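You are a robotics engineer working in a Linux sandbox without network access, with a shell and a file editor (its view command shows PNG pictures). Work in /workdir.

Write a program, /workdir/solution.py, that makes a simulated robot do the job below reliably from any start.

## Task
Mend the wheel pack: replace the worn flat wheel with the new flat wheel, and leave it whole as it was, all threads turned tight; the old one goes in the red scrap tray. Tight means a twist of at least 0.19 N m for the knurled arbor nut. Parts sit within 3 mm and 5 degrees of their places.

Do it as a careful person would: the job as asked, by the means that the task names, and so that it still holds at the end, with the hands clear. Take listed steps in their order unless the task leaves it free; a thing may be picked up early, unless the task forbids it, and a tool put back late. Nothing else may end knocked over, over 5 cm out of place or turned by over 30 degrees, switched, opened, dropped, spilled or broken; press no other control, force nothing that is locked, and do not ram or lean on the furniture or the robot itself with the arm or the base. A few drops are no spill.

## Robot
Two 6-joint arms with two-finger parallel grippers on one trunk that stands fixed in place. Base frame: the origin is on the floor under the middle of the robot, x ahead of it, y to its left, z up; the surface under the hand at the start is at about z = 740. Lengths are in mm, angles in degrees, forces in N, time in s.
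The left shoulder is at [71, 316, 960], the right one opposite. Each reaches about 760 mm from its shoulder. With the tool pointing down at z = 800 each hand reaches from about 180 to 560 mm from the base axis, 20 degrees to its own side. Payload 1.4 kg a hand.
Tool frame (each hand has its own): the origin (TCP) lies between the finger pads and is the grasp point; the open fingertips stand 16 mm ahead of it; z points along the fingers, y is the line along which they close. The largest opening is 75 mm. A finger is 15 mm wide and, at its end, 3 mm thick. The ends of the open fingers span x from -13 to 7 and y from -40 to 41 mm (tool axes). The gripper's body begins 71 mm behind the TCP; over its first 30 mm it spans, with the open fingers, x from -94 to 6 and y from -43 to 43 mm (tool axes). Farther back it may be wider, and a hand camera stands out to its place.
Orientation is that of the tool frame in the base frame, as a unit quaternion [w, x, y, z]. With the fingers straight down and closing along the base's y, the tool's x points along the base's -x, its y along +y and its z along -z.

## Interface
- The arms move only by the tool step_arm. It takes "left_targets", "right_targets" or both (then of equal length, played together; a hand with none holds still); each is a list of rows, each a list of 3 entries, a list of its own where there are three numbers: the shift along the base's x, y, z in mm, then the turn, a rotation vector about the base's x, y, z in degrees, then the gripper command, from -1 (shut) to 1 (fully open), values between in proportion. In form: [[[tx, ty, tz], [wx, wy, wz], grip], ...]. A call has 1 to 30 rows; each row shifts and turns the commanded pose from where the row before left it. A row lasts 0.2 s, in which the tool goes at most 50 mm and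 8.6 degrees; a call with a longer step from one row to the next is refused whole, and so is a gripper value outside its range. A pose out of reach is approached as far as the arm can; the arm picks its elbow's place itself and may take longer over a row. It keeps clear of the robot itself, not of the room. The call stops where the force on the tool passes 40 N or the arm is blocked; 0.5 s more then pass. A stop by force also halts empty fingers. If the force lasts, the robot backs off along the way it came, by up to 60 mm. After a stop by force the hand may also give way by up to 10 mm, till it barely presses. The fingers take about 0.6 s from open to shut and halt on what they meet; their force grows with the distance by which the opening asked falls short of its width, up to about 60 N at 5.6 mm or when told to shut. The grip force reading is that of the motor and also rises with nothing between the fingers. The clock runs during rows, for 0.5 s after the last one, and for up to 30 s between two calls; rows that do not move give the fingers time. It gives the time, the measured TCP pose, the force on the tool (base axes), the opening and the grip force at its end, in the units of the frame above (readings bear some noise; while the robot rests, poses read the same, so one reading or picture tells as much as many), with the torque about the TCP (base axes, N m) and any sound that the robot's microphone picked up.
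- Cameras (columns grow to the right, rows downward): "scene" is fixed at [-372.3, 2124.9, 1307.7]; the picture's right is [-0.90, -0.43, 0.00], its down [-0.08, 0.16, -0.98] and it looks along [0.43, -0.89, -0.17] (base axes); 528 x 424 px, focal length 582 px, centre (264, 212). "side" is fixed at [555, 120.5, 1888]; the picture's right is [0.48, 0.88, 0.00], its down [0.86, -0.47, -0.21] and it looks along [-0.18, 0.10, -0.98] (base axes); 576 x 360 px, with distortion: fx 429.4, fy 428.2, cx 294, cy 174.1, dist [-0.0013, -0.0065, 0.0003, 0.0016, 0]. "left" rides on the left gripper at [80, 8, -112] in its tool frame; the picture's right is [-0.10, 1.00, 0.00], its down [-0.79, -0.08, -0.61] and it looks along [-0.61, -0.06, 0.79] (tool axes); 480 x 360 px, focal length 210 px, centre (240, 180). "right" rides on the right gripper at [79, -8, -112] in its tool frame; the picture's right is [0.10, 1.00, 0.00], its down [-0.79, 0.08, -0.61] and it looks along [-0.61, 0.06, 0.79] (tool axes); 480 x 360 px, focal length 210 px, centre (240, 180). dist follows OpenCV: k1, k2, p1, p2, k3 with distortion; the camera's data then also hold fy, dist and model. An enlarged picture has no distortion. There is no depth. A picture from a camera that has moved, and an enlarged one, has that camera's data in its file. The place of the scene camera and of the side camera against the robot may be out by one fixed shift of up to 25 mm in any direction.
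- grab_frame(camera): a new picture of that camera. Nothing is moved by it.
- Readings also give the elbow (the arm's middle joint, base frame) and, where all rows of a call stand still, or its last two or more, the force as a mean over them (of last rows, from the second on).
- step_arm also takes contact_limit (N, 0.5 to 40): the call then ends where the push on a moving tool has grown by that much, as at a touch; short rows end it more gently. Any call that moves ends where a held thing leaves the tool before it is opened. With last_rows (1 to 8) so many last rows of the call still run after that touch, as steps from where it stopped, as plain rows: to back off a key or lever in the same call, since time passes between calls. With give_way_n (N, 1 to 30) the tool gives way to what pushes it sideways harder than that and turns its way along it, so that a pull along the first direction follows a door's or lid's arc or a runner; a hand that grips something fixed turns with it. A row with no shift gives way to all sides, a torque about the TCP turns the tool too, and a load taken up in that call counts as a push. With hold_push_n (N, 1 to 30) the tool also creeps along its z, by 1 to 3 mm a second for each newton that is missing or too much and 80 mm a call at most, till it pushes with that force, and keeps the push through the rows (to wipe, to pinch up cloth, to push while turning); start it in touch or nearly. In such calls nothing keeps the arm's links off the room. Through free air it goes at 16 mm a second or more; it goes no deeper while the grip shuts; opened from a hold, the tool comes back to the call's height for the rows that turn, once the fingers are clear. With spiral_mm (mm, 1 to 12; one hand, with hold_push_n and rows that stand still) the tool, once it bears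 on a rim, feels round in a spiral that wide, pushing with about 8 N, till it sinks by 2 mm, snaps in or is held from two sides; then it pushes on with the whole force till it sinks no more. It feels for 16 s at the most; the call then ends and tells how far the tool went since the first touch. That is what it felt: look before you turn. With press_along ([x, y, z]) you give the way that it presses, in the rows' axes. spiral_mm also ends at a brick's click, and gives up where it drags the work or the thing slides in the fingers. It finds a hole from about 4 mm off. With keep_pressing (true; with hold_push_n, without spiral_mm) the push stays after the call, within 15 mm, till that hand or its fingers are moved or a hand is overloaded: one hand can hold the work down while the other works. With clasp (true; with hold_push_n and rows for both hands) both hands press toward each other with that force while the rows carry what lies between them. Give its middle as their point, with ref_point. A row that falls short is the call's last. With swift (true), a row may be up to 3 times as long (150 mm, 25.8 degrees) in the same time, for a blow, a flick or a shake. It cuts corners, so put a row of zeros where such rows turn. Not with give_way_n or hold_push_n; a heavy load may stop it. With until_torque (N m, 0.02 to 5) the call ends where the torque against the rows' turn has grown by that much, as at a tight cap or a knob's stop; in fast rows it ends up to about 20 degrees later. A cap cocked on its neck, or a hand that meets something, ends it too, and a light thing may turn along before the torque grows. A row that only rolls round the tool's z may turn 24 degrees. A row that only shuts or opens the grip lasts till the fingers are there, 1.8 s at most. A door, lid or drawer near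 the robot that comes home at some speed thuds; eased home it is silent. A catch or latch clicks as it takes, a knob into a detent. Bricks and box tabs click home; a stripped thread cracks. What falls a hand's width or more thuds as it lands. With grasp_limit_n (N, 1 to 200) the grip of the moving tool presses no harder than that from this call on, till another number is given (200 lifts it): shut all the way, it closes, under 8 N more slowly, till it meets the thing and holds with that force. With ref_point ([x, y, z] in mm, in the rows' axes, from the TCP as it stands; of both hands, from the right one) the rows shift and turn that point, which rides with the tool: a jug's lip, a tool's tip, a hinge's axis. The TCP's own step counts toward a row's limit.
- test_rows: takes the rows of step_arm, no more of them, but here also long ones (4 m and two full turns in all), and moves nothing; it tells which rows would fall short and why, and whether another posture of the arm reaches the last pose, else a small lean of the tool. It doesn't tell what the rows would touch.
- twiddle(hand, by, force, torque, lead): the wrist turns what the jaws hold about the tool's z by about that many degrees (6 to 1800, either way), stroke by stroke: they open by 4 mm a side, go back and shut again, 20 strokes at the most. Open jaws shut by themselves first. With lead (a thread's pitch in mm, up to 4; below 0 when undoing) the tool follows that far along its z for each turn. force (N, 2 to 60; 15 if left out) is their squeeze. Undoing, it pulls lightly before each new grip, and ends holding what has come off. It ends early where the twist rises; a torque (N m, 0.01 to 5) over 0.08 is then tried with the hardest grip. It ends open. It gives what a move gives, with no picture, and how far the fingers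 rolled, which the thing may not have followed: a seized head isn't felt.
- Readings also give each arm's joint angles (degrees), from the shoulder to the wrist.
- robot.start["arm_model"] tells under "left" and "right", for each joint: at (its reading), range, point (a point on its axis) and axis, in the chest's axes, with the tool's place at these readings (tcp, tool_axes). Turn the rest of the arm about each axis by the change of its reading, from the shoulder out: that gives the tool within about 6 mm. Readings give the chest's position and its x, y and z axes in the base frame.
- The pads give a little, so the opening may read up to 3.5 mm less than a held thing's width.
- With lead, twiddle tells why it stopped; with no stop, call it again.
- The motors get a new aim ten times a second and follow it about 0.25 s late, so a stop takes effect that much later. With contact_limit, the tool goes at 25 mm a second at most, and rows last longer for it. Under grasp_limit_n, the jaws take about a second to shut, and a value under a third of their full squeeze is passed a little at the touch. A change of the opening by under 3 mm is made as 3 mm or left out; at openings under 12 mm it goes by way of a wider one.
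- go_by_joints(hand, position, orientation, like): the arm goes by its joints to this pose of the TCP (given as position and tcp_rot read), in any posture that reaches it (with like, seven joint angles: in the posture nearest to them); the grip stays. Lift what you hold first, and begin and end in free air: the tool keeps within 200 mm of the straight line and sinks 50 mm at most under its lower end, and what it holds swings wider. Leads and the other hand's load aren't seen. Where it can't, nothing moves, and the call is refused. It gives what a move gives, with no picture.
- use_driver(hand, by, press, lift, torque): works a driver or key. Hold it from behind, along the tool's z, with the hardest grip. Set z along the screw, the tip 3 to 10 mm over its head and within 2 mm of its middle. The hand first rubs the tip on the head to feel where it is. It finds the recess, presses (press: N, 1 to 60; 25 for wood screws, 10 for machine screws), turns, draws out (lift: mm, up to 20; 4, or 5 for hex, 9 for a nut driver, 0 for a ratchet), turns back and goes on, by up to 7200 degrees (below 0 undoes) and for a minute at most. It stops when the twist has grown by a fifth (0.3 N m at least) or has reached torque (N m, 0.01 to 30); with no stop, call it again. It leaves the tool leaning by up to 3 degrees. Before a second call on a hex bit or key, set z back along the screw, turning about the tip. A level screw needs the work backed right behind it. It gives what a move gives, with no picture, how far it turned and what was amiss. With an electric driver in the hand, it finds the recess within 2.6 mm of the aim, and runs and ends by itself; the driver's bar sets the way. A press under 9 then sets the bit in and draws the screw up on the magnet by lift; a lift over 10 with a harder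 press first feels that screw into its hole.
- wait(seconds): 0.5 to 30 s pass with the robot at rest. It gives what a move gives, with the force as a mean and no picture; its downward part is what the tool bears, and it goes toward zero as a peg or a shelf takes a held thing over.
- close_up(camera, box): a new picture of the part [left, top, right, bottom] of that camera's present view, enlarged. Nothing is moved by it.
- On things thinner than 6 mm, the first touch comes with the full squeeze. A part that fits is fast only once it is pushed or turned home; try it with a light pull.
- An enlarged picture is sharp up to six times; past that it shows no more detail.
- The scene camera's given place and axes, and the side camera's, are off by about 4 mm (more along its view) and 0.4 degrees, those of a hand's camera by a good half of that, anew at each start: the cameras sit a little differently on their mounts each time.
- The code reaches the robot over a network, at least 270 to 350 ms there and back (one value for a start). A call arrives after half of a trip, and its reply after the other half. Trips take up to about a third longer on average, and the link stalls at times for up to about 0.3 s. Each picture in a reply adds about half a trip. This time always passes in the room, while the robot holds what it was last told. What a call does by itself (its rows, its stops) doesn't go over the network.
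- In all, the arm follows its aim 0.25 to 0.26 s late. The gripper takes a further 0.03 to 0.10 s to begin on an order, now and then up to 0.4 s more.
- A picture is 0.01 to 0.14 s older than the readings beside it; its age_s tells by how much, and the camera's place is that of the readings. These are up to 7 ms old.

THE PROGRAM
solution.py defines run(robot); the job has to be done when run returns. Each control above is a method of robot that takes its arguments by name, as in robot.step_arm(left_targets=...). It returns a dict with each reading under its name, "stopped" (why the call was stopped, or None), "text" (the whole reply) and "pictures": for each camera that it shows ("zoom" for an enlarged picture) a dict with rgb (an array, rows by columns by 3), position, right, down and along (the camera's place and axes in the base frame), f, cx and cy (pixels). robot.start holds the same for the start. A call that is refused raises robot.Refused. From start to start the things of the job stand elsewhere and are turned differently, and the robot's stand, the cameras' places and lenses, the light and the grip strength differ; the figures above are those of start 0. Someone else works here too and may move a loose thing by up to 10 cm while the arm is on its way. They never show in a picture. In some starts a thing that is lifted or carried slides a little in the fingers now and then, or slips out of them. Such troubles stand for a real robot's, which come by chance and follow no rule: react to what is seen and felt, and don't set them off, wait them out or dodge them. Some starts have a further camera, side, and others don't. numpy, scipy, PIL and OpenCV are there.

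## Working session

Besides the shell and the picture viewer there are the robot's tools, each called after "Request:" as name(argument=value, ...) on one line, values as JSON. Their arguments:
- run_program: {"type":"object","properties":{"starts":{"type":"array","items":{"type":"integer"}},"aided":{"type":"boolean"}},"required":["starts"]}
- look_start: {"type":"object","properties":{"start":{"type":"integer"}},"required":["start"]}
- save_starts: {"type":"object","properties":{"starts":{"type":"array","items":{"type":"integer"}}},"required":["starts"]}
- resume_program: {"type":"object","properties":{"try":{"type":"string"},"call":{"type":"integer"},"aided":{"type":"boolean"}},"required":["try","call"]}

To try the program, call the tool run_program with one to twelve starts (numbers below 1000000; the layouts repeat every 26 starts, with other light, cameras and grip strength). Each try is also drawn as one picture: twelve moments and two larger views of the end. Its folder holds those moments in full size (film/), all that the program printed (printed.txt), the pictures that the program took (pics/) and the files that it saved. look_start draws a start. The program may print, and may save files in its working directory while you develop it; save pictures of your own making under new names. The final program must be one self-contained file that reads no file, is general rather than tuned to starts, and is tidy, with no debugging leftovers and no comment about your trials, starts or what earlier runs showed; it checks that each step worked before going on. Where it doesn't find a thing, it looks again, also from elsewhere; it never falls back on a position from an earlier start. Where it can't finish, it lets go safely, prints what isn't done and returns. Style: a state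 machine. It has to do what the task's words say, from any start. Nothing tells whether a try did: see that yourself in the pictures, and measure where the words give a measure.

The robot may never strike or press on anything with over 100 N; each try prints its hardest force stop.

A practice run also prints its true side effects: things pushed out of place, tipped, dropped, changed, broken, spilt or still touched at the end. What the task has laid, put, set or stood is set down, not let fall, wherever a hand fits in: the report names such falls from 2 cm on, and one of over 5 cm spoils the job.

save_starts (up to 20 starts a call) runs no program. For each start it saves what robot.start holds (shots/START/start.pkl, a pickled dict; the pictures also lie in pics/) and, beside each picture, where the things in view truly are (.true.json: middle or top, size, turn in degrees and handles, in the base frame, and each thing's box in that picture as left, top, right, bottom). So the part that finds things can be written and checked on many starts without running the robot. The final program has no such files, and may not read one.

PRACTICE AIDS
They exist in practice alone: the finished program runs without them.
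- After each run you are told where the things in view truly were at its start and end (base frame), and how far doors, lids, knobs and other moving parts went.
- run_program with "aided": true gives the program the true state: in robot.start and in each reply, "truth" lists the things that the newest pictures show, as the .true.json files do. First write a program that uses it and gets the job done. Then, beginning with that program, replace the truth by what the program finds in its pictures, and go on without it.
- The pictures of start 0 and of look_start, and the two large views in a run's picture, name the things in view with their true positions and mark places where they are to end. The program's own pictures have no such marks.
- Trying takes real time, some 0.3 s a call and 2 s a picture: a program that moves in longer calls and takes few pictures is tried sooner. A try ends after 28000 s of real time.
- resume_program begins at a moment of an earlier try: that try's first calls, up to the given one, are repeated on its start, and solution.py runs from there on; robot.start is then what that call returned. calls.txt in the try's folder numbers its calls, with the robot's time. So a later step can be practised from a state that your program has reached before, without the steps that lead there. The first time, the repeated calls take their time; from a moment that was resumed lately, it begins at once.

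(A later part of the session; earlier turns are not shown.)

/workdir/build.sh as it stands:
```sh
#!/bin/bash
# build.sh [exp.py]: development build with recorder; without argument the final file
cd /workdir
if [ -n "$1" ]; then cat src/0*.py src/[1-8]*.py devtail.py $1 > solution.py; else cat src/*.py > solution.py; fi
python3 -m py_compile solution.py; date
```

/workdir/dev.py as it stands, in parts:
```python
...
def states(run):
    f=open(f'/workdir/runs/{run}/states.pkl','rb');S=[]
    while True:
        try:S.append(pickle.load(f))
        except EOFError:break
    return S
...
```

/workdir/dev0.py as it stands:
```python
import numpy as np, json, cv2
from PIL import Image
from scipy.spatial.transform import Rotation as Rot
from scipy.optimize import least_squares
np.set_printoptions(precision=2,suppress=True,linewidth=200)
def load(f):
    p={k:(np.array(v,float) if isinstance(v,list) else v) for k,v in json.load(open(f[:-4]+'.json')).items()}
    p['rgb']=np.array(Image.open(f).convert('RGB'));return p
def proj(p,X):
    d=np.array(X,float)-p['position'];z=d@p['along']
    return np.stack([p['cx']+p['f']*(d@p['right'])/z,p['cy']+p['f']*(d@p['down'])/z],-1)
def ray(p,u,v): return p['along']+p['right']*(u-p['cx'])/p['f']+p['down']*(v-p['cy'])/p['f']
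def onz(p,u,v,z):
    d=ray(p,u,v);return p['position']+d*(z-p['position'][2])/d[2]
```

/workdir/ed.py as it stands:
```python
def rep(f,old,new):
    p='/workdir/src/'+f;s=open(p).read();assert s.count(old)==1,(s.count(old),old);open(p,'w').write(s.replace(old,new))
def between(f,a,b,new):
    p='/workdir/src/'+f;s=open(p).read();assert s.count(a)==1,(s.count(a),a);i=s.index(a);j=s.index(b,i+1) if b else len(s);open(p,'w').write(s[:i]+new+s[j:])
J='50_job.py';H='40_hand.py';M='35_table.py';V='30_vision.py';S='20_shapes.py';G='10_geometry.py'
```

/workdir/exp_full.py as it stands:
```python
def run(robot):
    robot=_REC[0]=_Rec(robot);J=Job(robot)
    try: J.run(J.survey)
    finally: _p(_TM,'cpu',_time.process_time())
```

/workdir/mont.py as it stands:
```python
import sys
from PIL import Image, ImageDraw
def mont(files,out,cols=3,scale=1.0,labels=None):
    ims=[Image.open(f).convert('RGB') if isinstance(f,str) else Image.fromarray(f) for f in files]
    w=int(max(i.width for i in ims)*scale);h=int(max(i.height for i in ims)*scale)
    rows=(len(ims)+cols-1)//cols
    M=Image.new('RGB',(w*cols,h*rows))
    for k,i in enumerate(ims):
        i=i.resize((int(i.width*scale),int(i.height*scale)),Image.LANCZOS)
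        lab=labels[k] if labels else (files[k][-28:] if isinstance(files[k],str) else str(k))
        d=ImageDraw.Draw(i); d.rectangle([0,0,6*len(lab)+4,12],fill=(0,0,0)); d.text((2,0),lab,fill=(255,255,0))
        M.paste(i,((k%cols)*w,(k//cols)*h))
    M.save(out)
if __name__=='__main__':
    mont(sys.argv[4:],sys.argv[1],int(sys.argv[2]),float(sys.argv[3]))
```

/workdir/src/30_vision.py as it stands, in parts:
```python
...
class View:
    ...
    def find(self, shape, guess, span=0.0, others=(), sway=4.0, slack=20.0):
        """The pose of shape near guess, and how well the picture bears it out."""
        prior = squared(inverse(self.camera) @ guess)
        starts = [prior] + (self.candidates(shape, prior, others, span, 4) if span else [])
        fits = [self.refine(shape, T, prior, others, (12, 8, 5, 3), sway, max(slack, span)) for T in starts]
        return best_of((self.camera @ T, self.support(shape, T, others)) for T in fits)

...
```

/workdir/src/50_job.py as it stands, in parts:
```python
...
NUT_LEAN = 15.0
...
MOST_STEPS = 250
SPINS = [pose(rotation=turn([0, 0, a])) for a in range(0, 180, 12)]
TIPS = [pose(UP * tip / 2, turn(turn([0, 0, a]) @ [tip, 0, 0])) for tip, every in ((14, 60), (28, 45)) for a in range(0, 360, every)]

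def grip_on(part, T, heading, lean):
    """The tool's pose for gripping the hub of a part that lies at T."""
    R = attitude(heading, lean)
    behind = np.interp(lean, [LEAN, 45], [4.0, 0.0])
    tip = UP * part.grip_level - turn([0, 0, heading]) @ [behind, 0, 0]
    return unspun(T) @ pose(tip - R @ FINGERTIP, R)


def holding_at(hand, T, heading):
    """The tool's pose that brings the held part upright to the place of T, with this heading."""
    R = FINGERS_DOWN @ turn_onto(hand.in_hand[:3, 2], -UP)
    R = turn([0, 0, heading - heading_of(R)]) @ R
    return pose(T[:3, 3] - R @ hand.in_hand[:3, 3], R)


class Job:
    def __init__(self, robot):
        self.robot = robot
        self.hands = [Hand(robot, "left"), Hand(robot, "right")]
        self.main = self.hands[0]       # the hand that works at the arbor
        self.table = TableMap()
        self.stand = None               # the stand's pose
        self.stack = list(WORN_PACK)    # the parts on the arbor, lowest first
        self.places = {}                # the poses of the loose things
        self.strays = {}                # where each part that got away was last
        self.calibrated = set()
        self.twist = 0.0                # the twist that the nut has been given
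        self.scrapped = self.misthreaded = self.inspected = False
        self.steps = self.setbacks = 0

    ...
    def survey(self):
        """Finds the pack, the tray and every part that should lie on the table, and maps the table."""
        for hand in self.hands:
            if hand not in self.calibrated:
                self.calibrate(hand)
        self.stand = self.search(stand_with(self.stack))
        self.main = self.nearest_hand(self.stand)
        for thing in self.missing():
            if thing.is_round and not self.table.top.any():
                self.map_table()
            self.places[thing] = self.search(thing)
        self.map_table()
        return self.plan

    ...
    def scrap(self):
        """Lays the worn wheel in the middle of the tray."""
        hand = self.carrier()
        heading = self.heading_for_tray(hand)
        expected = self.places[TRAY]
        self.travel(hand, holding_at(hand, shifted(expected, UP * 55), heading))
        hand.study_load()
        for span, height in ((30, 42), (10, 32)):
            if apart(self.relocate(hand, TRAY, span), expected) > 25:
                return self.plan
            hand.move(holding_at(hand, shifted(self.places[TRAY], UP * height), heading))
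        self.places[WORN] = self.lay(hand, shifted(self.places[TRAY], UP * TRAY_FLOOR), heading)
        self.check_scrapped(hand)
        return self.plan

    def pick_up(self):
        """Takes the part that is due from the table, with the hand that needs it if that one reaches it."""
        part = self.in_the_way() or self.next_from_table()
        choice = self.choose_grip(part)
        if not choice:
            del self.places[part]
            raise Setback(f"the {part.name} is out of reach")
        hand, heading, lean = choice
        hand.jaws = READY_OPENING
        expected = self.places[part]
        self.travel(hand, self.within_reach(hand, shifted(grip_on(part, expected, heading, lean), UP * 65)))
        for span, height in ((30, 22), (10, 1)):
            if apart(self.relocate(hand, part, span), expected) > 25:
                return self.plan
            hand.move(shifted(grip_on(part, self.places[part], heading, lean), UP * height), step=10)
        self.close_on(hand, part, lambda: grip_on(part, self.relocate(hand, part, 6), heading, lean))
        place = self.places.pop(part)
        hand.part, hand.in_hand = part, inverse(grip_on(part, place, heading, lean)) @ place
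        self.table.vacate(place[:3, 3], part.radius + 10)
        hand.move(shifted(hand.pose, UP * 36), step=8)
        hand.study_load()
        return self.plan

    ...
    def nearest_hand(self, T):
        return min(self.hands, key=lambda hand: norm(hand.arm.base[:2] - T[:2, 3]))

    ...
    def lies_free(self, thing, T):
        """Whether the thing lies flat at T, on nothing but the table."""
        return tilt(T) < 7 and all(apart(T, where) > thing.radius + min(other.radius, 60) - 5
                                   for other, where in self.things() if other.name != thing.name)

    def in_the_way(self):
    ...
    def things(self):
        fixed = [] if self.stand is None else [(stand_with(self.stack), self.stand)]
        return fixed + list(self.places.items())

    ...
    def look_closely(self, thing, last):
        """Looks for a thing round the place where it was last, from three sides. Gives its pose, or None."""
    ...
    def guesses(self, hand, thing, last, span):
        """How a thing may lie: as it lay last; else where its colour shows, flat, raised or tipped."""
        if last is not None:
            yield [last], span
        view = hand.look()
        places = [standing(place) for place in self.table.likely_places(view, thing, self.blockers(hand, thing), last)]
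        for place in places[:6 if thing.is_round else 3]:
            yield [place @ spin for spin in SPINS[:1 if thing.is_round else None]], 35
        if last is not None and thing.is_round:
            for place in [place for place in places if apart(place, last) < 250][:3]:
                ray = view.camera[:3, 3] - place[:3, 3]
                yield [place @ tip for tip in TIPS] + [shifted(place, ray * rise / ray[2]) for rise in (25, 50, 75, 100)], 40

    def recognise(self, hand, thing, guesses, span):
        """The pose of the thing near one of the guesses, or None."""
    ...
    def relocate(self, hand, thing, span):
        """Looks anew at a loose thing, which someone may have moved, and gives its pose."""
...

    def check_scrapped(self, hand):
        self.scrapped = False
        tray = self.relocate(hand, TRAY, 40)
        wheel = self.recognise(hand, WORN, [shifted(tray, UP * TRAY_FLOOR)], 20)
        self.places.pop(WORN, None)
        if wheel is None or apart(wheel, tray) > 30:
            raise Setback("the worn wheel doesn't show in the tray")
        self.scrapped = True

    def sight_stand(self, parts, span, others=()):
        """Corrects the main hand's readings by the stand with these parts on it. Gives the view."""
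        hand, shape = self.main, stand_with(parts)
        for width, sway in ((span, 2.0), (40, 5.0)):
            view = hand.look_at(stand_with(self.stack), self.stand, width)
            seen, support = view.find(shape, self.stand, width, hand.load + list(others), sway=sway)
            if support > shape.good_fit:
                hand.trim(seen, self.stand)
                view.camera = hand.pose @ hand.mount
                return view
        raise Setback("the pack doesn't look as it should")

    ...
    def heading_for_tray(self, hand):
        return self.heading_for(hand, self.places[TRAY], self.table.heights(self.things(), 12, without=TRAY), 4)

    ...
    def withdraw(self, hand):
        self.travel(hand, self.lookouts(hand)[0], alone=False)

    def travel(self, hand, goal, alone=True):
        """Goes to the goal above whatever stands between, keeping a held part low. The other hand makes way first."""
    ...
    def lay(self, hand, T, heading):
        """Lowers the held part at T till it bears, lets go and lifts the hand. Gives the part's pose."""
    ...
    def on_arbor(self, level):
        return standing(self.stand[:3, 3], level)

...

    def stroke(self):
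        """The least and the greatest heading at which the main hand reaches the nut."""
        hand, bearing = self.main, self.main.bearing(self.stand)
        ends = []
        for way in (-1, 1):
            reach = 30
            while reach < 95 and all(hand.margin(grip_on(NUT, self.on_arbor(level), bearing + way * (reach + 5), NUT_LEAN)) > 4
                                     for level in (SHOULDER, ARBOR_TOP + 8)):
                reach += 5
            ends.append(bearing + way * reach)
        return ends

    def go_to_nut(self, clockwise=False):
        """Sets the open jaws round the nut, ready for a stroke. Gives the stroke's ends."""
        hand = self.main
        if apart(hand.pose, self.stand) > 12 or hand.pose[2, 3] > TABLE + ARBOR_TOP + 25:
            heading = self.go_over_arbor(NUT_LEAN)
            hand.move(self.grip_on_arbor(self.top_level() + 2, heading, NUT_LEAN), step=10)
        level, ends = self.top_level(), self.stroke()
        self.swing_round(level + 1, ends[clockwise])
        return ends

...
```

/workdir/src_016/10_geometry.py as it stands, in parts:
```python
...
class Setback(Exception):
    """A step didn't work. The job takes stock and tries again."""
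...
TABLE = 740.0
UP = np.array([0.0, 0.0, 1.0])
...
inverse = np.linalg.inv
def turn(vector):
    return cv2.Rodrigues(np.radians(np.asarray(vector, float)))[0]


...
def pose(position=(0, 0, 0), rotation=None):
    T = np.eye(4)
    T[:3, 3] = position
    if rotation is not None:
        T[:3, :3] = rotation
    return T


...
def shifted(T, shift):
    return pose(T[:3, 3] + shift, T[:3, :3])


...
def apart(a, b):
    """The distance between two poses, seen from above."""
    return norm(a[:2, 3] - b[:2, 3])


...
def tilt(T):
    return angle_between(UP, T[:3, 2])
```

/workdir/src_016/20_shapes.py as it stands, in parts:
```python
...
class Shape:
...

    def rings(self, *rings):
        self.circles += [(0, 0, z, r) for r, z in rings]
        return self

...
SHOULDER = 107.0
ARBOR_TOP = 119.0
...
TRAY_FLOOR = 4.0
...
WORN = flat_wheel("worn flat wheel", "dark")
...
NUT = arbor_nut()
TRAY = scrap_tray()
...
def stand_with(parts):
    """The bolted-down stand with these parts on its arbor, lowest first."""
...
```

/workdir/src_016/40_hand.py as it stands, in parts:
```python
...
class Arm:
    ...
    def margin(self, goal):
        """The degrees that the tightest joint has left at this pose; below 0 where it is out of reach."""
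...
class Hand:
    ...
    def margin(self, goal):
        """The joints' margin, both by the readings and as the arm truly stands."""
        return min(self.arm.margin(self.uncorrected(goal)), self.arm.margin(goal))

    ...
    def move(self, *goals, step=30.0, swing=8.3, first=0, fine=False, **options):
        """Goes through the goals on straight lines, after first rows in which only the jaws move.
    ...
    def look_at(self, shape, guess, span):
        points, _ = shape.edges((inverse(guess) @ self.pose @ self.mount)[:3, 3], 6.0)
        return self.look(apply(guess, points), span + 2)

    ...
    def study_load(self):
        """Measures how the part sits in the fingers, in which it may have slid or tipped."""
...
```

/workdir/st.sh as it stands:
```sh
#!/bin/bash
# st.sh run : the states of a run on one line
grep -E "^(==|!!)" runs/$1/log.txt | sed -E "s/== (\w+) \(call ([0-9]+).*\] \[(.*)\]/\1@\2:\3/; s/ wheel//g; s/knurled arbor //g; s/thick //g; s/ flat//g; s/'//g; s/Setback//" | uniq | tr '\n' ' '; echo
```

View /workdir/v/a.png

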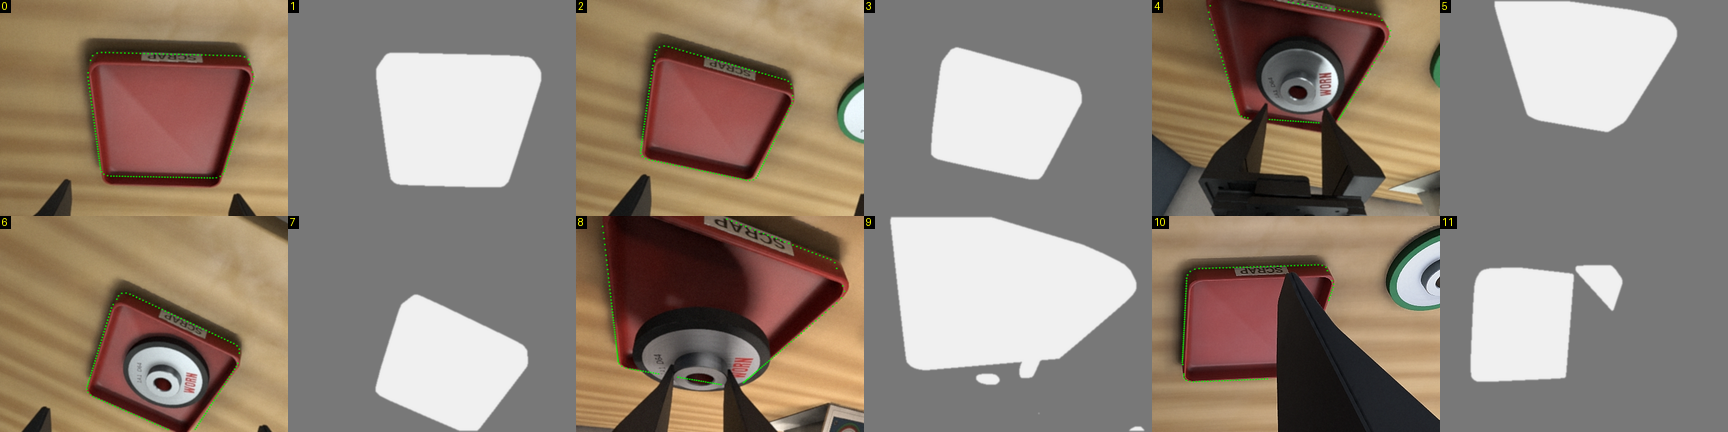

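```bash
cd /workdir && python3 - <<'E'
from ed import *
rep(S,'''    def rings(self, *rings):''','''    def spun(self, T, step):
        """The poses that look different as the shape is turned in steps where it stands."""
        return [T] if self.is_round else [T @ pose(rotation=turn([0, 0, a])) for a in range(0, 180, step)]

    def rings(self, *rings):''')
rep(J,'''SPINS = [pose(rotation=turn([0, 0, a])) for a in range(0, 180, 12)]
''','')
rep(J,"yield [last], span","yield thing.spun(last, 90), span")
rep(J,"yield [place @ spin for spin in SPINS[:1 if thing.is_round else None]], 35","yield thing.spun(place, 12), 35")
between(J,'''        heading = self.heading_for_tray(hand)
        expected''','''    def pick_up''','''        heading, expected = self.heading_for_tray(hand), self.places[TRAY]
        far, near = (turn([0, 0, heading]) @ offset for offset in ([-35, 0, 55], [-20, 0, 38]))
        self.travel(hand, holding_at(hand, shifted(expected, far), heading))
        hand.study_load()
        for span, offset in ((40, near), (10, UP * 32)):
            if apart(self.relocate(hand, TRAY, span), expected) > 25:
                return self.plan
            hand.move(holding_at(hand, shifted(self.places[TRAY], offset), heading), step=15)
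        self.lay(hand, shifted(self.places[TRAY], UP * TRAY_FLOOR), heading)
        self.check_scrapped()
        return self.plan

''')
between(J,'''    def check_scrapped''','''    def sight_stand''','''    def check_scrapped(self):
        self.scrapped = False
        last = self.places.pop(TRAY)
        tray = self.look_closely(TRAY, last)
        if tray is None:
            raise Setback("the tray isn't where it was")
        self.places[TRAY] = tray
        wheel = self.recognise(self.nearest_hand(last), WORN, [shifted(tray, UP * TRAY_FLOOR)], 20)
        if wheel is None or apart(wheel, tray) > 30 or tilt(wheel) > 8:
            self.strays[WORN] = tray
            raise Setback("the worn wheel doesn't lie flat in the tray")
        self.scrapped = True

''')
rep(J,'''        for hand in self.hands:
            self.withdraw(hand)
        self.check_scrapped(self.nearest_hand(self.places[TRAY]))
''','''        self.check_scrapped()
        for hand in self.hands:
            self.withdraw(hand)
''')
rep(J,"for span, height in ((30, 22), (10, 1)):","for span, height in ((45, 22), (10, 1)):")
rep(J,'''        return tilt(T) < 7 and all(apart(T, where) > thing.radius + min(other.radius, 60) - 5
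                                   for other, where in self.things() if other.name != thing.name)
''','''        return tilt(T) < 10 and abs(T[2, 3] - TABLE) < 35 and all(
            apart(T, where) > thing.radius + min(other.radius, 60) - 5
            for other, where in self.things() if other.name != thing.name)
''')
rep(J,'''        for width, sway in ((span, 2.0), (40, 5.0)):
            view = hand.look_at(stand_with(self.stack), self.stand, width)
            seen, support = view.find(shape, self.stand, width, hand.load + list(others), sway=sway)
''','''        as_read = hand.pose @ inverse(hand.read) @ self.stand
        for guess, width, sway in ((self.stand, span, 2.0), (self.stand, 40, 5.0), (as_read, 40, 5.0)):
            view = hand.look_at(stand_with(self.stack), guess, width)
            seen, support = view.find(shape, guess, width, hand.load + list(others), sway=sway)
''')
between(J,'''    def stroke(self):''','''    def go_to_nut''','''    def stroke(self):
        """The least and the greatest heading at which the main hand reaches the nut with ease."""
        hand, bearing = self.main, self.main.bearing(self.stand)
        for way in self.sweep:
            while self.sweep[way] > 30 and any(
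                    hand.margin(grip_on(NUT, self.on_arbor(level), bearing + way * self.sweep[way], NUT_LEAN)) < 5
                    for level in (SHOULDER, ARBOR_TOP + 8)):
                self.sweep[way] -= 5
        return [bearing + way * sweep for way, sweep in self.sweep.items()]

''')
rep(J,'''        self.calibrated = set()
''','''        self.sweep = {-1: 95, 1: 95}    # how far the main hand can turn the nut to either side
        self.calibrated = set()
''')
E
./build.sh exp_full.py
```

```text
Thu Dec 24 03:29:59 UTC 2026
```

Request:
run_program(starts=[104,106,107,108,111,112,119,122,123,125,127,129], aided=true)

```text
start 104: the program ran to its end; ended at 859 s after 510 calls; force stops 0; side effects: none; picture: runs/017_start104/film.png
truly, at the start (base frame, mm): new flat wheel middle [456.0, 25.0, 750.0], turned -39.0 degrees; bevel wheel middle [503.0, 415.0, 814.0], turned -90.0 degrees; thick spacer middle [503.0, 415.0, 828.0], turned -90.0 degrees; dish wheel middle [503.0, 415.0, 841.0], turned -90.0 degrees; knurled arbor nut middle [503.0, 415.0, 857.0], turned -90.0 degrees; worn flat wheel middle [503.0, 415.0, 794.0], turned -90.0 degrees; red scrap tray top [463.0, -155.0, 744.0], turned -90.0 degrees; red scrap tray middle [463.0, -155.0, 751.0], turned -90.0 degrees
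truly, at the end (base frame, mm): new flat wheel middle [503.0, 415.0, 794.0], turned -20.0 degrees; bevel wheel middle [503.0, 415.0, 814.0], turned -90.0 degrees; thick spacer middle [503.0, 415.0, 828.0], turned -90.0 degrees; dish wheel middle [503.0, 415.0, 841.0], turned -90.0 degrees; knurled arbor nut middle [503.0, 415.0, 857.0], turned -91.0 degrees; worn flat wheel middle [467.0, -158.0, 754.0], turned -171.0 degrees; red scrap tray top [463.0, -155.0, 744.0], turned -90.0 degrees; desk code reader middle [453.0, 155.0, 769.0], turned -80.0 degrees; red scrap tray middle [463.0, -155.0, 751.0], turned -90.0 degrees
Done: the pack is mended, its nut read 0.81 N m, and the worn wheel is in the tray.

start 106: the program ran to its end; ended at 905 s after 523 calls; force stops 0; side effects: none; picture: runs/017_start106/film.png
truly, at the start (base frame, mm): new flat wheel middle [480.0, -88.0, 750.0], turned -147.0 degrees; bevel wheel middle [553.0, 315.0, 814.0], turned -90.0 degrees; dish wheel middle [553.0, 315.0, 841.0], turned -90.0 degrees; knurled arbor nut middle [553.0, 315.0, 857.0], turned -90.0 degrees; worn flat wheel middle [553.0, 315.0, 794.0], turned -90.0 degrees; red scrap tray top [513.0, -255.0, 744.0], turned -90.0 degrees; red scrap tray middle [513.0, -255.0, 751.0], turned -90.0 degrees; desk code reader middle [503.0, 55.0, 769.0], turned -80.0 degrees
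truly, at the end (base frame, mm): new flat wheel middle [553.0, 315.0, 794.0], turned -102.0 degrees; bevel wheel middle [553.0, 315.0, 814.0], turned -90.0 degrees; dish wheel middle [553.0, 315.0, 841.0], turned -90.0 degrees; knurled arbor nut middle [553.0, 315.0, 857.0], turned -74.0 degrees; worn flat wheel middle [512.0, -255.0, 754.0], turned -168.0 degrees; red scrap tray top [513.0, -255.0, 744.0], turned -90.0 degrees; red scrap tray middle [513.0, -255.0, 751.0], turned -90.0 degrees; desk code reader middle [503.0, 55.0, 769.0], turned -80.0 degrees
Setback in pick_up: the knurled arbor nut isn't where it was.
Done: the pack is mended, its nut read 0.69 N m, and the worn wheel is in the tray.

start 107: the program ran to its end; ended at 936 s after 566 calls; force stops 0; side effects: none; picture: runs/017_start107/film.png
truly, at the start (base frame, mm): new flat wheel middle [579.0, 95.0, 750.0], turned 120.0 degrees; bevel wheel middle [553.0, 215.0, 814.0], turned -90.0 degrees; thick spacer middle [553.0, 215.0, 828.0], turned -90.0 degrees; dish wheel middle [553.0, 215.0, 841.0], turned -90.0 degrees; knurled arbor nut middle [553.0, 215.0, 857.0], turned -90.0 degrees; worn flat wheel middle [553.0, 215.0, 794.0], turned -90.0 degrees; red scrap tray top [521.0, -277.0, 744.0], turned -21.0 degrees; desk code reader middle [503.0, -45.0, 769.0], turned -80.0 degrees; red scrap tray middle [521.0, -277.0, 751.0], turned -21.0 degrees
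truly, at the end (base frame, mm): new flat wheel middle [553.0, 215.0, 794.0], turned 129.0 degrees; bevel wheel middle [553.0, 215.0, 814.0], turned -78.0 degrees; thick spacer middle [553.0, 215.0, 828.0], turned -88.0 degrees; dish wheel middle [553.0, 215.0, 841.0], turned -88.0 degrees; knurled arbor nut middle [553.0, 215.0, 857.0], turned -34.0 degrees; worn flat wheel middle [522.0, -281.0, 754.0], turned -161.0 degrees; red scrap tray top [521.0, -277.0, 744.0], turned -21.0 degrees; red scrap tray middle [521.0, -277.0, 751.0], turned -21.0 degrees; desk code reader middle [503.0, -45.0, 769.0], turned -80.0 degrees
Setback in pick_up: the dish wheel slipped out of the left hand.
Done: the pack is mended, its nut read 0.68 N m, and the worn wheel is in the tray.

start 108: the program ran to its end; ended at 849 s after 512 calls; force stops 0; side effects: none; picture: runs/017_start108/film.png
truly, at the start (base frame, mm): new flat wheel middle [484.0, -94.0, 750.0], turned -114.0 degrees; bevel wheel middle [553.0, 315.0, 814.0], turned -90.0 degrees; thick spacer middle [553.0, 315.0, 828.0], turned -90.0 degrees; dish wheel middle [553.0, 315.0, 841.0], turned -90.0 degrees; knurled arbor nut middle [553.0, 315.0, 857.0], turned -90.0 degrees; worn flat wheel middle [553.0, 315.0, 794.0], turned -90.0 degrees; red scrap tray top [513.0, -255.0, 744.0], turned -90.0 degrees; desk code reader middle [503.0, 55.0, 769.0], turned -80.0 degrees; red scrap tray middle [513.0, -255.0, 751.0], turned -90.0 degrees
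truly, at the end (base frame, mm): new flat wheel middle [553.0, 315.0, 794.0], turned -71.0 degrees; bevel wheel middle [553.0, 315.0, 814.0], turned -91.0 degrees; thick spacer middle [553.0, 315.0, 828.0], turned -90.0 degrees; dish wheel middle [553.0, 315.0, 841.0], turned -90.0 degrees; knurled arbor nut middle [553.0, 315.0, 857.0], turned -74.0 degrees; worn flat wheel middle [514.0, -256.0, 754.0], turned -168.0 degrees; red scrap tray top [513.0, -255.0, 744.0], turned -90.0 degrees; red scrap tray middle [513.0, -255.0, 751.0], turned -90.0 degrees; desk code reader middle [503.0, 55.0, 769.0], turned -80.0 degrees
Done: the pack is mended, its nut read 0.78 N m, and the worn wheel is in the tray.

start 111: the program ran to its end; ended at 917 s after 534 calls; force stops 0; side effects: none; picture: runs/017_start111/film.png
truly, at the start (base frame, mm): new flat wheel middle [383.0, -73.0, 750.0], turned -145.0 degrees; bevel wheel middle [553.0, 315.0, 814.0], turned -90.0 degrees; dish wheel middle [553.0, 315.0, 841.0], turned -90.0 degrees; knurled arbor nut middle [553.0, 315.0, 857.0], turned -90.0 degrees; worn flat wheel middle [553.0, 315.0, 794.0], turned -90.0 degrees; red scrap tray top [513.0, -255.0, 744.0], turned -90.0 degrees; red scrap tray middle [513.0, -255.0, 751.0], turned -90.0 degrees; desk code reader middle [503.0, 55.0, 769.0], turned -80.0 degrees
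truly, at the end (base frame, mm): new flat wheel middle [553.0, 315.0, 794.0], turned -100.0 degrees; bevel wheel middle [553.0, 315.0, 814.0], turned -95.0 degrees; dish wheel middle [553.0, 315.0, 841.0], turned -90.0 degrees; knurled arbor nut middle [553.0, 315.0, 857.0], turned -81.0 degrees; worn flat wheel middle [514.0, -255.0, 754.0], turned -167.0 degrees; red scrap tray top [513.0, -255.0, 744.0], turned -90.0 degrees; red scrap tray middle [513.0, -255.0, 751.0], turned -90.0 degrees; desk code reader middle [503.0, 55.0, 769.0], turned -80.0 degrees
Setback in pick_up: the new flat wheel slipped out of the left hand.
Setback in recover: the left hand didn't get there: stopped in row 1 (left hand): the held thing left the tool; the commanded pose is now the measured one.
Done: the pack is mended, its nut read 0.84 N m, and the worn wheel is in the tray.

start 112: the program ran to its end; ended at 903 s after 521 calls; force stops 0; side effects: none; picture: runs/017_start112/film.png
truly, at the start (base frame, mm): new flat wheel middle [398.0, -139.0, 750.0], turned 9.0 degrees; bevel wheel middle [553.0, 215.0, 814.0], turned -90.0 degrees; thick spacer middle [553.0, 215.0, 828.0], turned -90.0 degrees; dish wheel middle [553.0, 215.0, 841.0], turned -90.0 degrees; knurled arbor nut middle [553.0, 215.0, 857.0], turned -90.0 degrees; worn flat wheel middle [553.0, 215.0, 794.0], turned -90.0 degrees; red scrap tray top [564.0, -223.0, 744.0], turned -10.0 degrees; desk code reader middle [503.0, -45.0, 769.0], turned -80.0 degrees
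truly, at the end (base frame, mm): new flat wheel middle [553.0, 215.0, 794.0], turned 54.0 degrees; bevel wheel middle [553.0, 214.0, 814.0], turned -90.0 degrees; thick spacer middle [553.0, 215.0, 828.0], turned -87.0 degrees; dish wheel middle [553.0, 214.0, 841.0], turned -88.0 degrees; knurled arbor nut middle [553.0, 215.0, 857.0], turned -41.0 degrees; worn flat wheel middle [576.0, -208.0, 754.0], turned -154.0 degrees; red scrap tray top [564.0, -223.0, 744.0], turned -10.0 degrees; red scrap tray middle [564.0, -223.0, 751.0], turned -10.0 degrees; desk code reader middle [503.0, -45.0, 769.0], turned -80.0 degrees
Done: the pack is mended, its nut read 0.66 N m, and the worn wheel is in the tray.

start 119: the program ran to its end; ended at 965 s after 582 calls; force stops 0; side effects: none; picture: runs/017_start119/film.png
truly, at the start (base frame, mm): new flat wheel middle [665.0, -72.0, 750.0], turned -14.0 degrees; bevel wheel middle [553.0, 315.0, 814.0], turned -90.0 degrees; thick spacer middle [553.0, 315.0, 828.0], turned -90.0 degrees; dish wheel middle [553.0, 315.0, 841.0], turned -90.0 degrees; knurled arbor nut middle [553.0, 315.0, 857.0], turned -90.0 degrees; worn flat wheel middle [553.0, 315.0, 794.0], turned -90.0 degrees; red scrap tray top [513.0, -255.0, 744.0], turned -90.0 degrees; desk code reader middle [503.0, 55.0, 769.0], turned -80.0 degrees; red scrap tray middle [513.0, -255.0, 751.0], turned -90.0 degrees
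truly, at the end (base frame, mm): new flat wheel middle [553.0, 315.0, 794.0], turned 38.0 degrees; bevel wheel middle [553.0, 315.0, 814.0], turned -90.0 degrees; thick spacer middle [553.0, 315.0, 828.0], turned -90.0 degrees; dish wheel middle [553.0, 314.0, 841.0], turned -89.0 degrees; knurled arbor nut middle [553.0, 315.0, 857.0], turned -76.0 degrees; worn flat wheel middle [513.0, -255.0, 754.0], turned -169.0 degrees; red scrap tray top [513.0, -255.0, 744.0], turned -90.0 degrees; red scrap tray middle [513.0, -255.0, 751.0], turned -90.0 degrees; desk code reader middle [503.0, 55.0, 769.0], turned -80.0 degrees
Done: the pack is mended, its nut read 0.71 N m, and the worn wheel is in the tray.

start 122: the program ran to its end; ended at 873 s after 492 calls; force stops 0; side effects: none; picture: runs/017_start122/film.png
truly, at the start (base frame, mm): new flat wheel middle [317.0, 12.0, 750.0], turned -157.0 degrees; bevel wheel middle [453.0, 415.0, 814.0], turned -90.0 degrees; thick spacer middle [453.0, 415.0, 828.0], turned -90.0 degrees; dish wheel middle [453.0, 415.0, 841.0], turned -90.0 degrees; knurled arbor nut middle [453.0, 415.0, 857.0], turned -90.0 degrees; worn flat wheel middle [453.0, 415.0, 794.0], turned -90.0 degrees; red scrap tray top [413.0, -155.0, 744.0], turned -90.0 degrees; red scrap tray middle [413.0, -155.0, 751.0], turned -90.0 degrees; desk code reader middle [403.0, 155.0, 769.0], turned -80.0 degrees
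truly, at the end (base frame, mm): new flat wheel middle [453.0, 415.0, 794.0], turned -92.0 degrees; bevel wheel middle [453.0, 415.0, 814.0], turned -89.0 degrees; thick spacer middle [453.0, 416.0, 828.0], turned -89.0 degrees; dish wheel middle [453.0, 415.0, 841.0], turned -89.0 degrees; knurled arbor nut middle [453.0, 415.0, 857.0], turned -85.0 degrees; worn flat wheel middle [415.0, -157.0, 754.0], turned -159.0 degrees; red scrap tray top [413.0, -155.0, 744.0], turned -90.0 degrees; desk code reader middle [403.0, 155.0, 769.0], turned -80.0 degrees; red scrap tray middle [413.0, -155.0, 751.0], turned -90.0 degrees
Done: the pack is mended, its nut read 0.60 N m, and the worn wheel is in the tray.

start 123: the program ran to its end; ended at 901 s after 523 calls; force stops 0; side effects: none; picture: runs/017_start123/film.png
truly, at the start (base frame, mm): new flat wheel middle [637.0, 185.0, 750.0], turned 24.0 degrees; bevel wheel middle [553.0, 315.0, 814.0], turned -90.0 degrees; thick spacer middle [553.0, 315.0, 828.0], turned -90.0 degrees; dish wheel middle [553.0, 315.0, 841.0], turned -90.0 degrees; knurled arbor nut middle [553.0, 315.0, 857.0], turned -90.0 degrees; worn flat wheel middle [553.0, 315.0, 794.0], turned -90.0 degrees; red scrap tray top [513.0, -255.0, 744.0], turned -90.0 degrees; desk code reader middle [503.0, 55.0, 769.0], turned -80.0 degrees; red scrap tray middle [513.0, -255.0, 751.0], turned -90.0 degrees
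truly, at the end (base frame, mm): new flat wheel middle [553.0, 315.0, 794.0], turned 37.0 degrees; bevel wheel middle [553.0, 315.0, 814.0], turned -90.0 degrees; thick spacer middle [553.0, 315.0, 828.0], turned -90.0 degrees; dish wheel middle [553.0, 315.0, 841.0], turned -91.0 degrees; knurled arbor nut middle [553.0, 315.0, 857.0], turned -72.0 degrees; worn flat wheel middle [515.0, -257.0, 754.0], turned -165.0 degrees; red scrap tray top [513.0, -255.0, 744.0], turned -90.0 degrees; red scrap tray middle [513.0, -255.0, 751.0], turned -90.0 degrees; desk code reader middle [503.0, 55.0, 769.0], turned -80.0 degrees
Done: the pack is mended, its nut read 0.67 N m, and the worn wheel is in the tray.

start 125: the program ran to its end; ended at 861 s after 527 calls; force stops 0; side effects: none; picture: runs/017_start125/film.png
truly, at the start (base frame, mm): new flat wheel middle [466.0, -136.0, 750.0], turned -18.0 degrees; bevel wheel middle [553.0, 265.0, 814.0], turned -90.0 degrees; dish wheel middle [553.0, 265.0, 841.0], turned -90.0 degrees; knurled arbor nut middle [553.0, 265.0, 857.0], turned -90.0 degrees; worn flat wheel middle [553.0, 265.0, 794.0], turned -90.0 degrees; red scrap tray top [513.0, -305.0, 744.0], turned -90.0 degrees; desk code reader middle [503.0, 5.0, 769.0], turned -80.0 degrees; red scrap tray middle [513.0, -305.0, 751.0], turned -90.0 degrees
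truly, at the end (base frame, mm): new flat wheel middle [553.0, 265.0, 794.0], turned 25.0 degrees; bevel wheel middle [553.0, 265.0, 814.0], turned -90.0 degrees; thick spacer middle [553.0, 265.0, 828.0], turned -90.0 degrees; dish wheel middle [553.0, 265.0, 841.0], turned -88.0 degrees; knurled arbor nut middle [553.0, 265.0, 857.0], turned -62.0 degrees; worn flat wheel middle [512.0, -305.0, 754.0], turned -164.0 degrees; red scrap tray top [513.0, -305.0, 744.0], turned -90.0 degrees; red scrap tray middle [513.0, -305.0, 751.0], turned -90.0 degrees
Done: the pack is mended, its nut read 0.77 N m, and the worn wheel is in the tray.

start 127: the program ran to its end; ended at 820 s after 487 calls; force stops 0; side effects: none; picture: runs/017_start127/film.png
truly, at the start (base frame, mm): new flat wheel middle [380.0, 18.0, 750.0], turned -146.0 degrees; bevel wheel middle [503.0, 415.0, 814.0], turned -90.0 degrees; dish wheel middle [503.0, 415.0, 841.0], turned -90.0 degrees; knurled arbor nut middle [503.0, 415.0, 857.0], turned -90.0 degrees; worn flat wheel middle [503.0, 415.0, 794.0], turned -90.0 degrees; red scrap tray top [463.0, -155.0, 744.0], turned -90.0 degrees; red scrap tray middle [463.0, -155.0, 751.0], turned -90.0 degrees; desk code reader middle [453.0, 155.0, 769.0], turned -80.0 degrees; wheel pack leaflet middle [709.0, 288.0, 873.0], turned -80.0 degrees
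truly, at the end (base frame, mm): new flat wheel middle [503.0, 415.0, 794.0], turned -92.0 degrees; bevel wheel middle [503.0, 415.0, 814.0], turned -92.0 degrees; thick spacer middle [503.0, 415.0, 828.0], turned -43.0 degrees; dish wheel middle [503.0, 415.0, 841.0], turned -91.0 degrees; knurled arbor nut middle [503.0, 415.0, 857.0], turned -31.0 degrees; worn flat wheel middle [464.0, -157.0, 754.0], turned -152.0 degrees; red scrap tray top [463.0, -155.0, 744.0], turned -90.0 degrees; desk code reader middle [453.0, 155.0, 769.0], turned -80.0 degrees; red scrap tray middle [463.0, -155.0, 751.0], turned -90.0 degrees; wheel pack leaflet middle [709.0, 288.0, 873.0], turned -80.0 degrees
Setback in set_down: the thick spacer slipped out of the left hand.
Done: the pack is mended, its nut read 0.64 N m, and the worn wheel is in the tray.

start 129: the program ran to its end; ended at 881 s after 513 calls; force stops 0; side effects: none; picture: runs/017_start129/film.png
truly, at the start (base frame, mm): new flat wheel middle [471.0, -83.0, 750.0], turned -136.0 degrees; bevel wheel middle [553.0, 315.0, 814.0], turned -90.0 degrees; thick spacer middle [553.0, 315.0, 828.0], turned -90.0 degrees; dish wheel middle [553.0, 315.0, 841.0], turned -90.0 degrees; knurled arbor nut middle [553.0, 315.0, 857.0], turned -90.0 degrees; worn flat wheel middle [553.0, 315.0, 794.0], turned -90.0 degrees; red scrap tray top [513.0, -255.0, 744.0], turned -90.0 degrees; desk code reader middle [503.0, 55.0, 769.0], turned -80.0 degrees; red scrap tray middle [513.0, -255.0, 751.0], turned -90.0 degrees
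truly, at the end (base frame, mm): new flat wheel middle [553.0, 314.0, 794.0], turned -92.0 degrees; bevel wheel middle [553.0, 314.0, 814.0], turned -91.0 degrees; thick spacer middle [553.0, 314.0, 828.0], turned -91.0 degrees; dish wheel middle [553.0, 315.0, 841.0], turned -91.0 degrees; knurled arbor nut middle [553.0, 315.0, 857.0], turned -91.0 degrees; worn flat wheel middle [514.0, -257.0, 754.0], turned -168.0 degrees; red scrap tray top [513.0, -255.0, 744.0], turned -90.0 degrees; red scrap tray middle [513.0, -255.0, 751.0], turned -90.0 degrees; desk code reader middle [503.0, 55.0, 769.0], turned -80.0 degrees
Done: the pack is mended, its nut read 0.86 N m, and the worn wheel is in the tray.
```

```bash
cd /workdir && for r in 112 106 111; do ./st.sh 017_start$r | grep -oE "(\S+ ){0,1}(!!.*recover\S+ \S+ \S+|scrap\S+ \S+)"; done; cat > t.py <<'E'
from dev import *
import re,os
for run in [r for r in sorted(os.listdir('runs')) if r[:3] in('017',)]:
    S=states(run);a=[s[0] for s in S if s[1]=='screw_on'][-1];b=[s[0] for s in S if s[1]=='tighten'][-1];c=[s[0] for s in S if s[1]=='inspect'][-1]
    o1=[];o2=[]
    for l in open(f'runs/{run}/log.txt'):
        m=re.match(r'#(\d+) .* T (\[.*?\]) w (\S+)',l)
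        if m and a<int(m[1])<=b and 'until' in l: o1.append(eval(m[2])[2])
        if m and b<int(m[1])<=c: o2.append(eval(m[2])[2] if float(m[3])<45 else 'o')
    print(run[4:],*o1[-4:],'|',*o2[-16:])
E
python3 t.py
```

```text
pick_up@225: scrap@237:worn pick_up@251:
pick_up@221: scrap@233:worn pick_up@247:
pick_up@386: !!  pick_up ("the nut isnt where it was") recover@397: trace@397: pick_up@401:
pick_up@218: scrap@230:worn pick_up@246:
!!  pick_up (the new slipped out of the left hand) recover@257:new !!  recover ("the left hand didnt get there: stopped in row 1 (left hand): the held thing left the tool; the commanded pose is now the measured one") recover@258: trace@260: pick_up@263:
start104 0.1 0.08 0.1 0.1 | 0.12 0.14 0.19 0.25 0.25 0.29 0.34 0.37 0.35 0.37 0.47 0.45 0.57 0.81 -0.01 o
start106 0.11 0.1 0.08 0.07 | 0.09 0.08 0.11 0.06 0.06 0.03 0.14 0.17 0.38 0.4 0.39 0.36 0.48 0.69 0.0 o
start107 0.06 0.09 0.1 0.07 | 0.11 0.06 0.03 0.12 0.31 0.25 0.28 0.31 0.4 0.34 0.44 0.37 0.37 0.68 0.08 o
start108 0.1 0.11 0.1 0.05 | 0.05 0.12 0.11 0.03 0.13 0.17 0.35 0.31 0.37 0.38 0.35 0.38 0.42 0.78 -0.03 o
start111 0.06 0.08 0.06 0.05 | 0.14 0.1 0.13 0.29 0.24 0.33 0.32 0.3 0.29 0.39 0.45 0.39 0.48 0.84 0.01 o
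start112 0.09 0.11 0.05 0.11 | 0.14 0.1 0.08 0.04 0.13 0.26 0.32 0.32 0.4 0.38 0.43 0.37 0.43 0.66 -0.07 o
start119 0.05 0.09 0.1 0.11 | 0.08 0.22 0.31 0.32 0.27 0.36 0.4 0.38 0.41 0.35 0.43 0.71 0.02 o
start122 0.07 0.13 0.1 0.02 | 0.09 0.06 0.16 0.22 0.26 0.27 0.28 0.35 0.37 0.25 0.41 0.37 0.54 0.6 -0.01 o
start123 0.06 0.0 0.08 0.07 | 0.14 0.11 0.06 0.1 0.22 0.24 0.25 0.31 0.36 0.4 0.42 0.38 0.38 0.67 0.05 o
start125 0.11 0.05 0.11 0.05 | 0.1 0.08 0.1 0.2 0.27 0.24 0.34 0.35 0.27 0.35 0.4 0.35 0.44 0.77 -0.08 o
start127 0.1 0.06 0.12 0.1 | 0.1 0.08 0.15 0.17 0.33 0.3 0.34 0.34 0.44 0.41 0.37 0.42 0.43 0.64 0.02 o
start129 0.11 0.09 0.07 0.04 | 0.06 0.12 0.21 0.17 0.26 0.38 0.26 0.37 0.36 0.4 0.39 0.45 0.55 0.86 0.01 o
```

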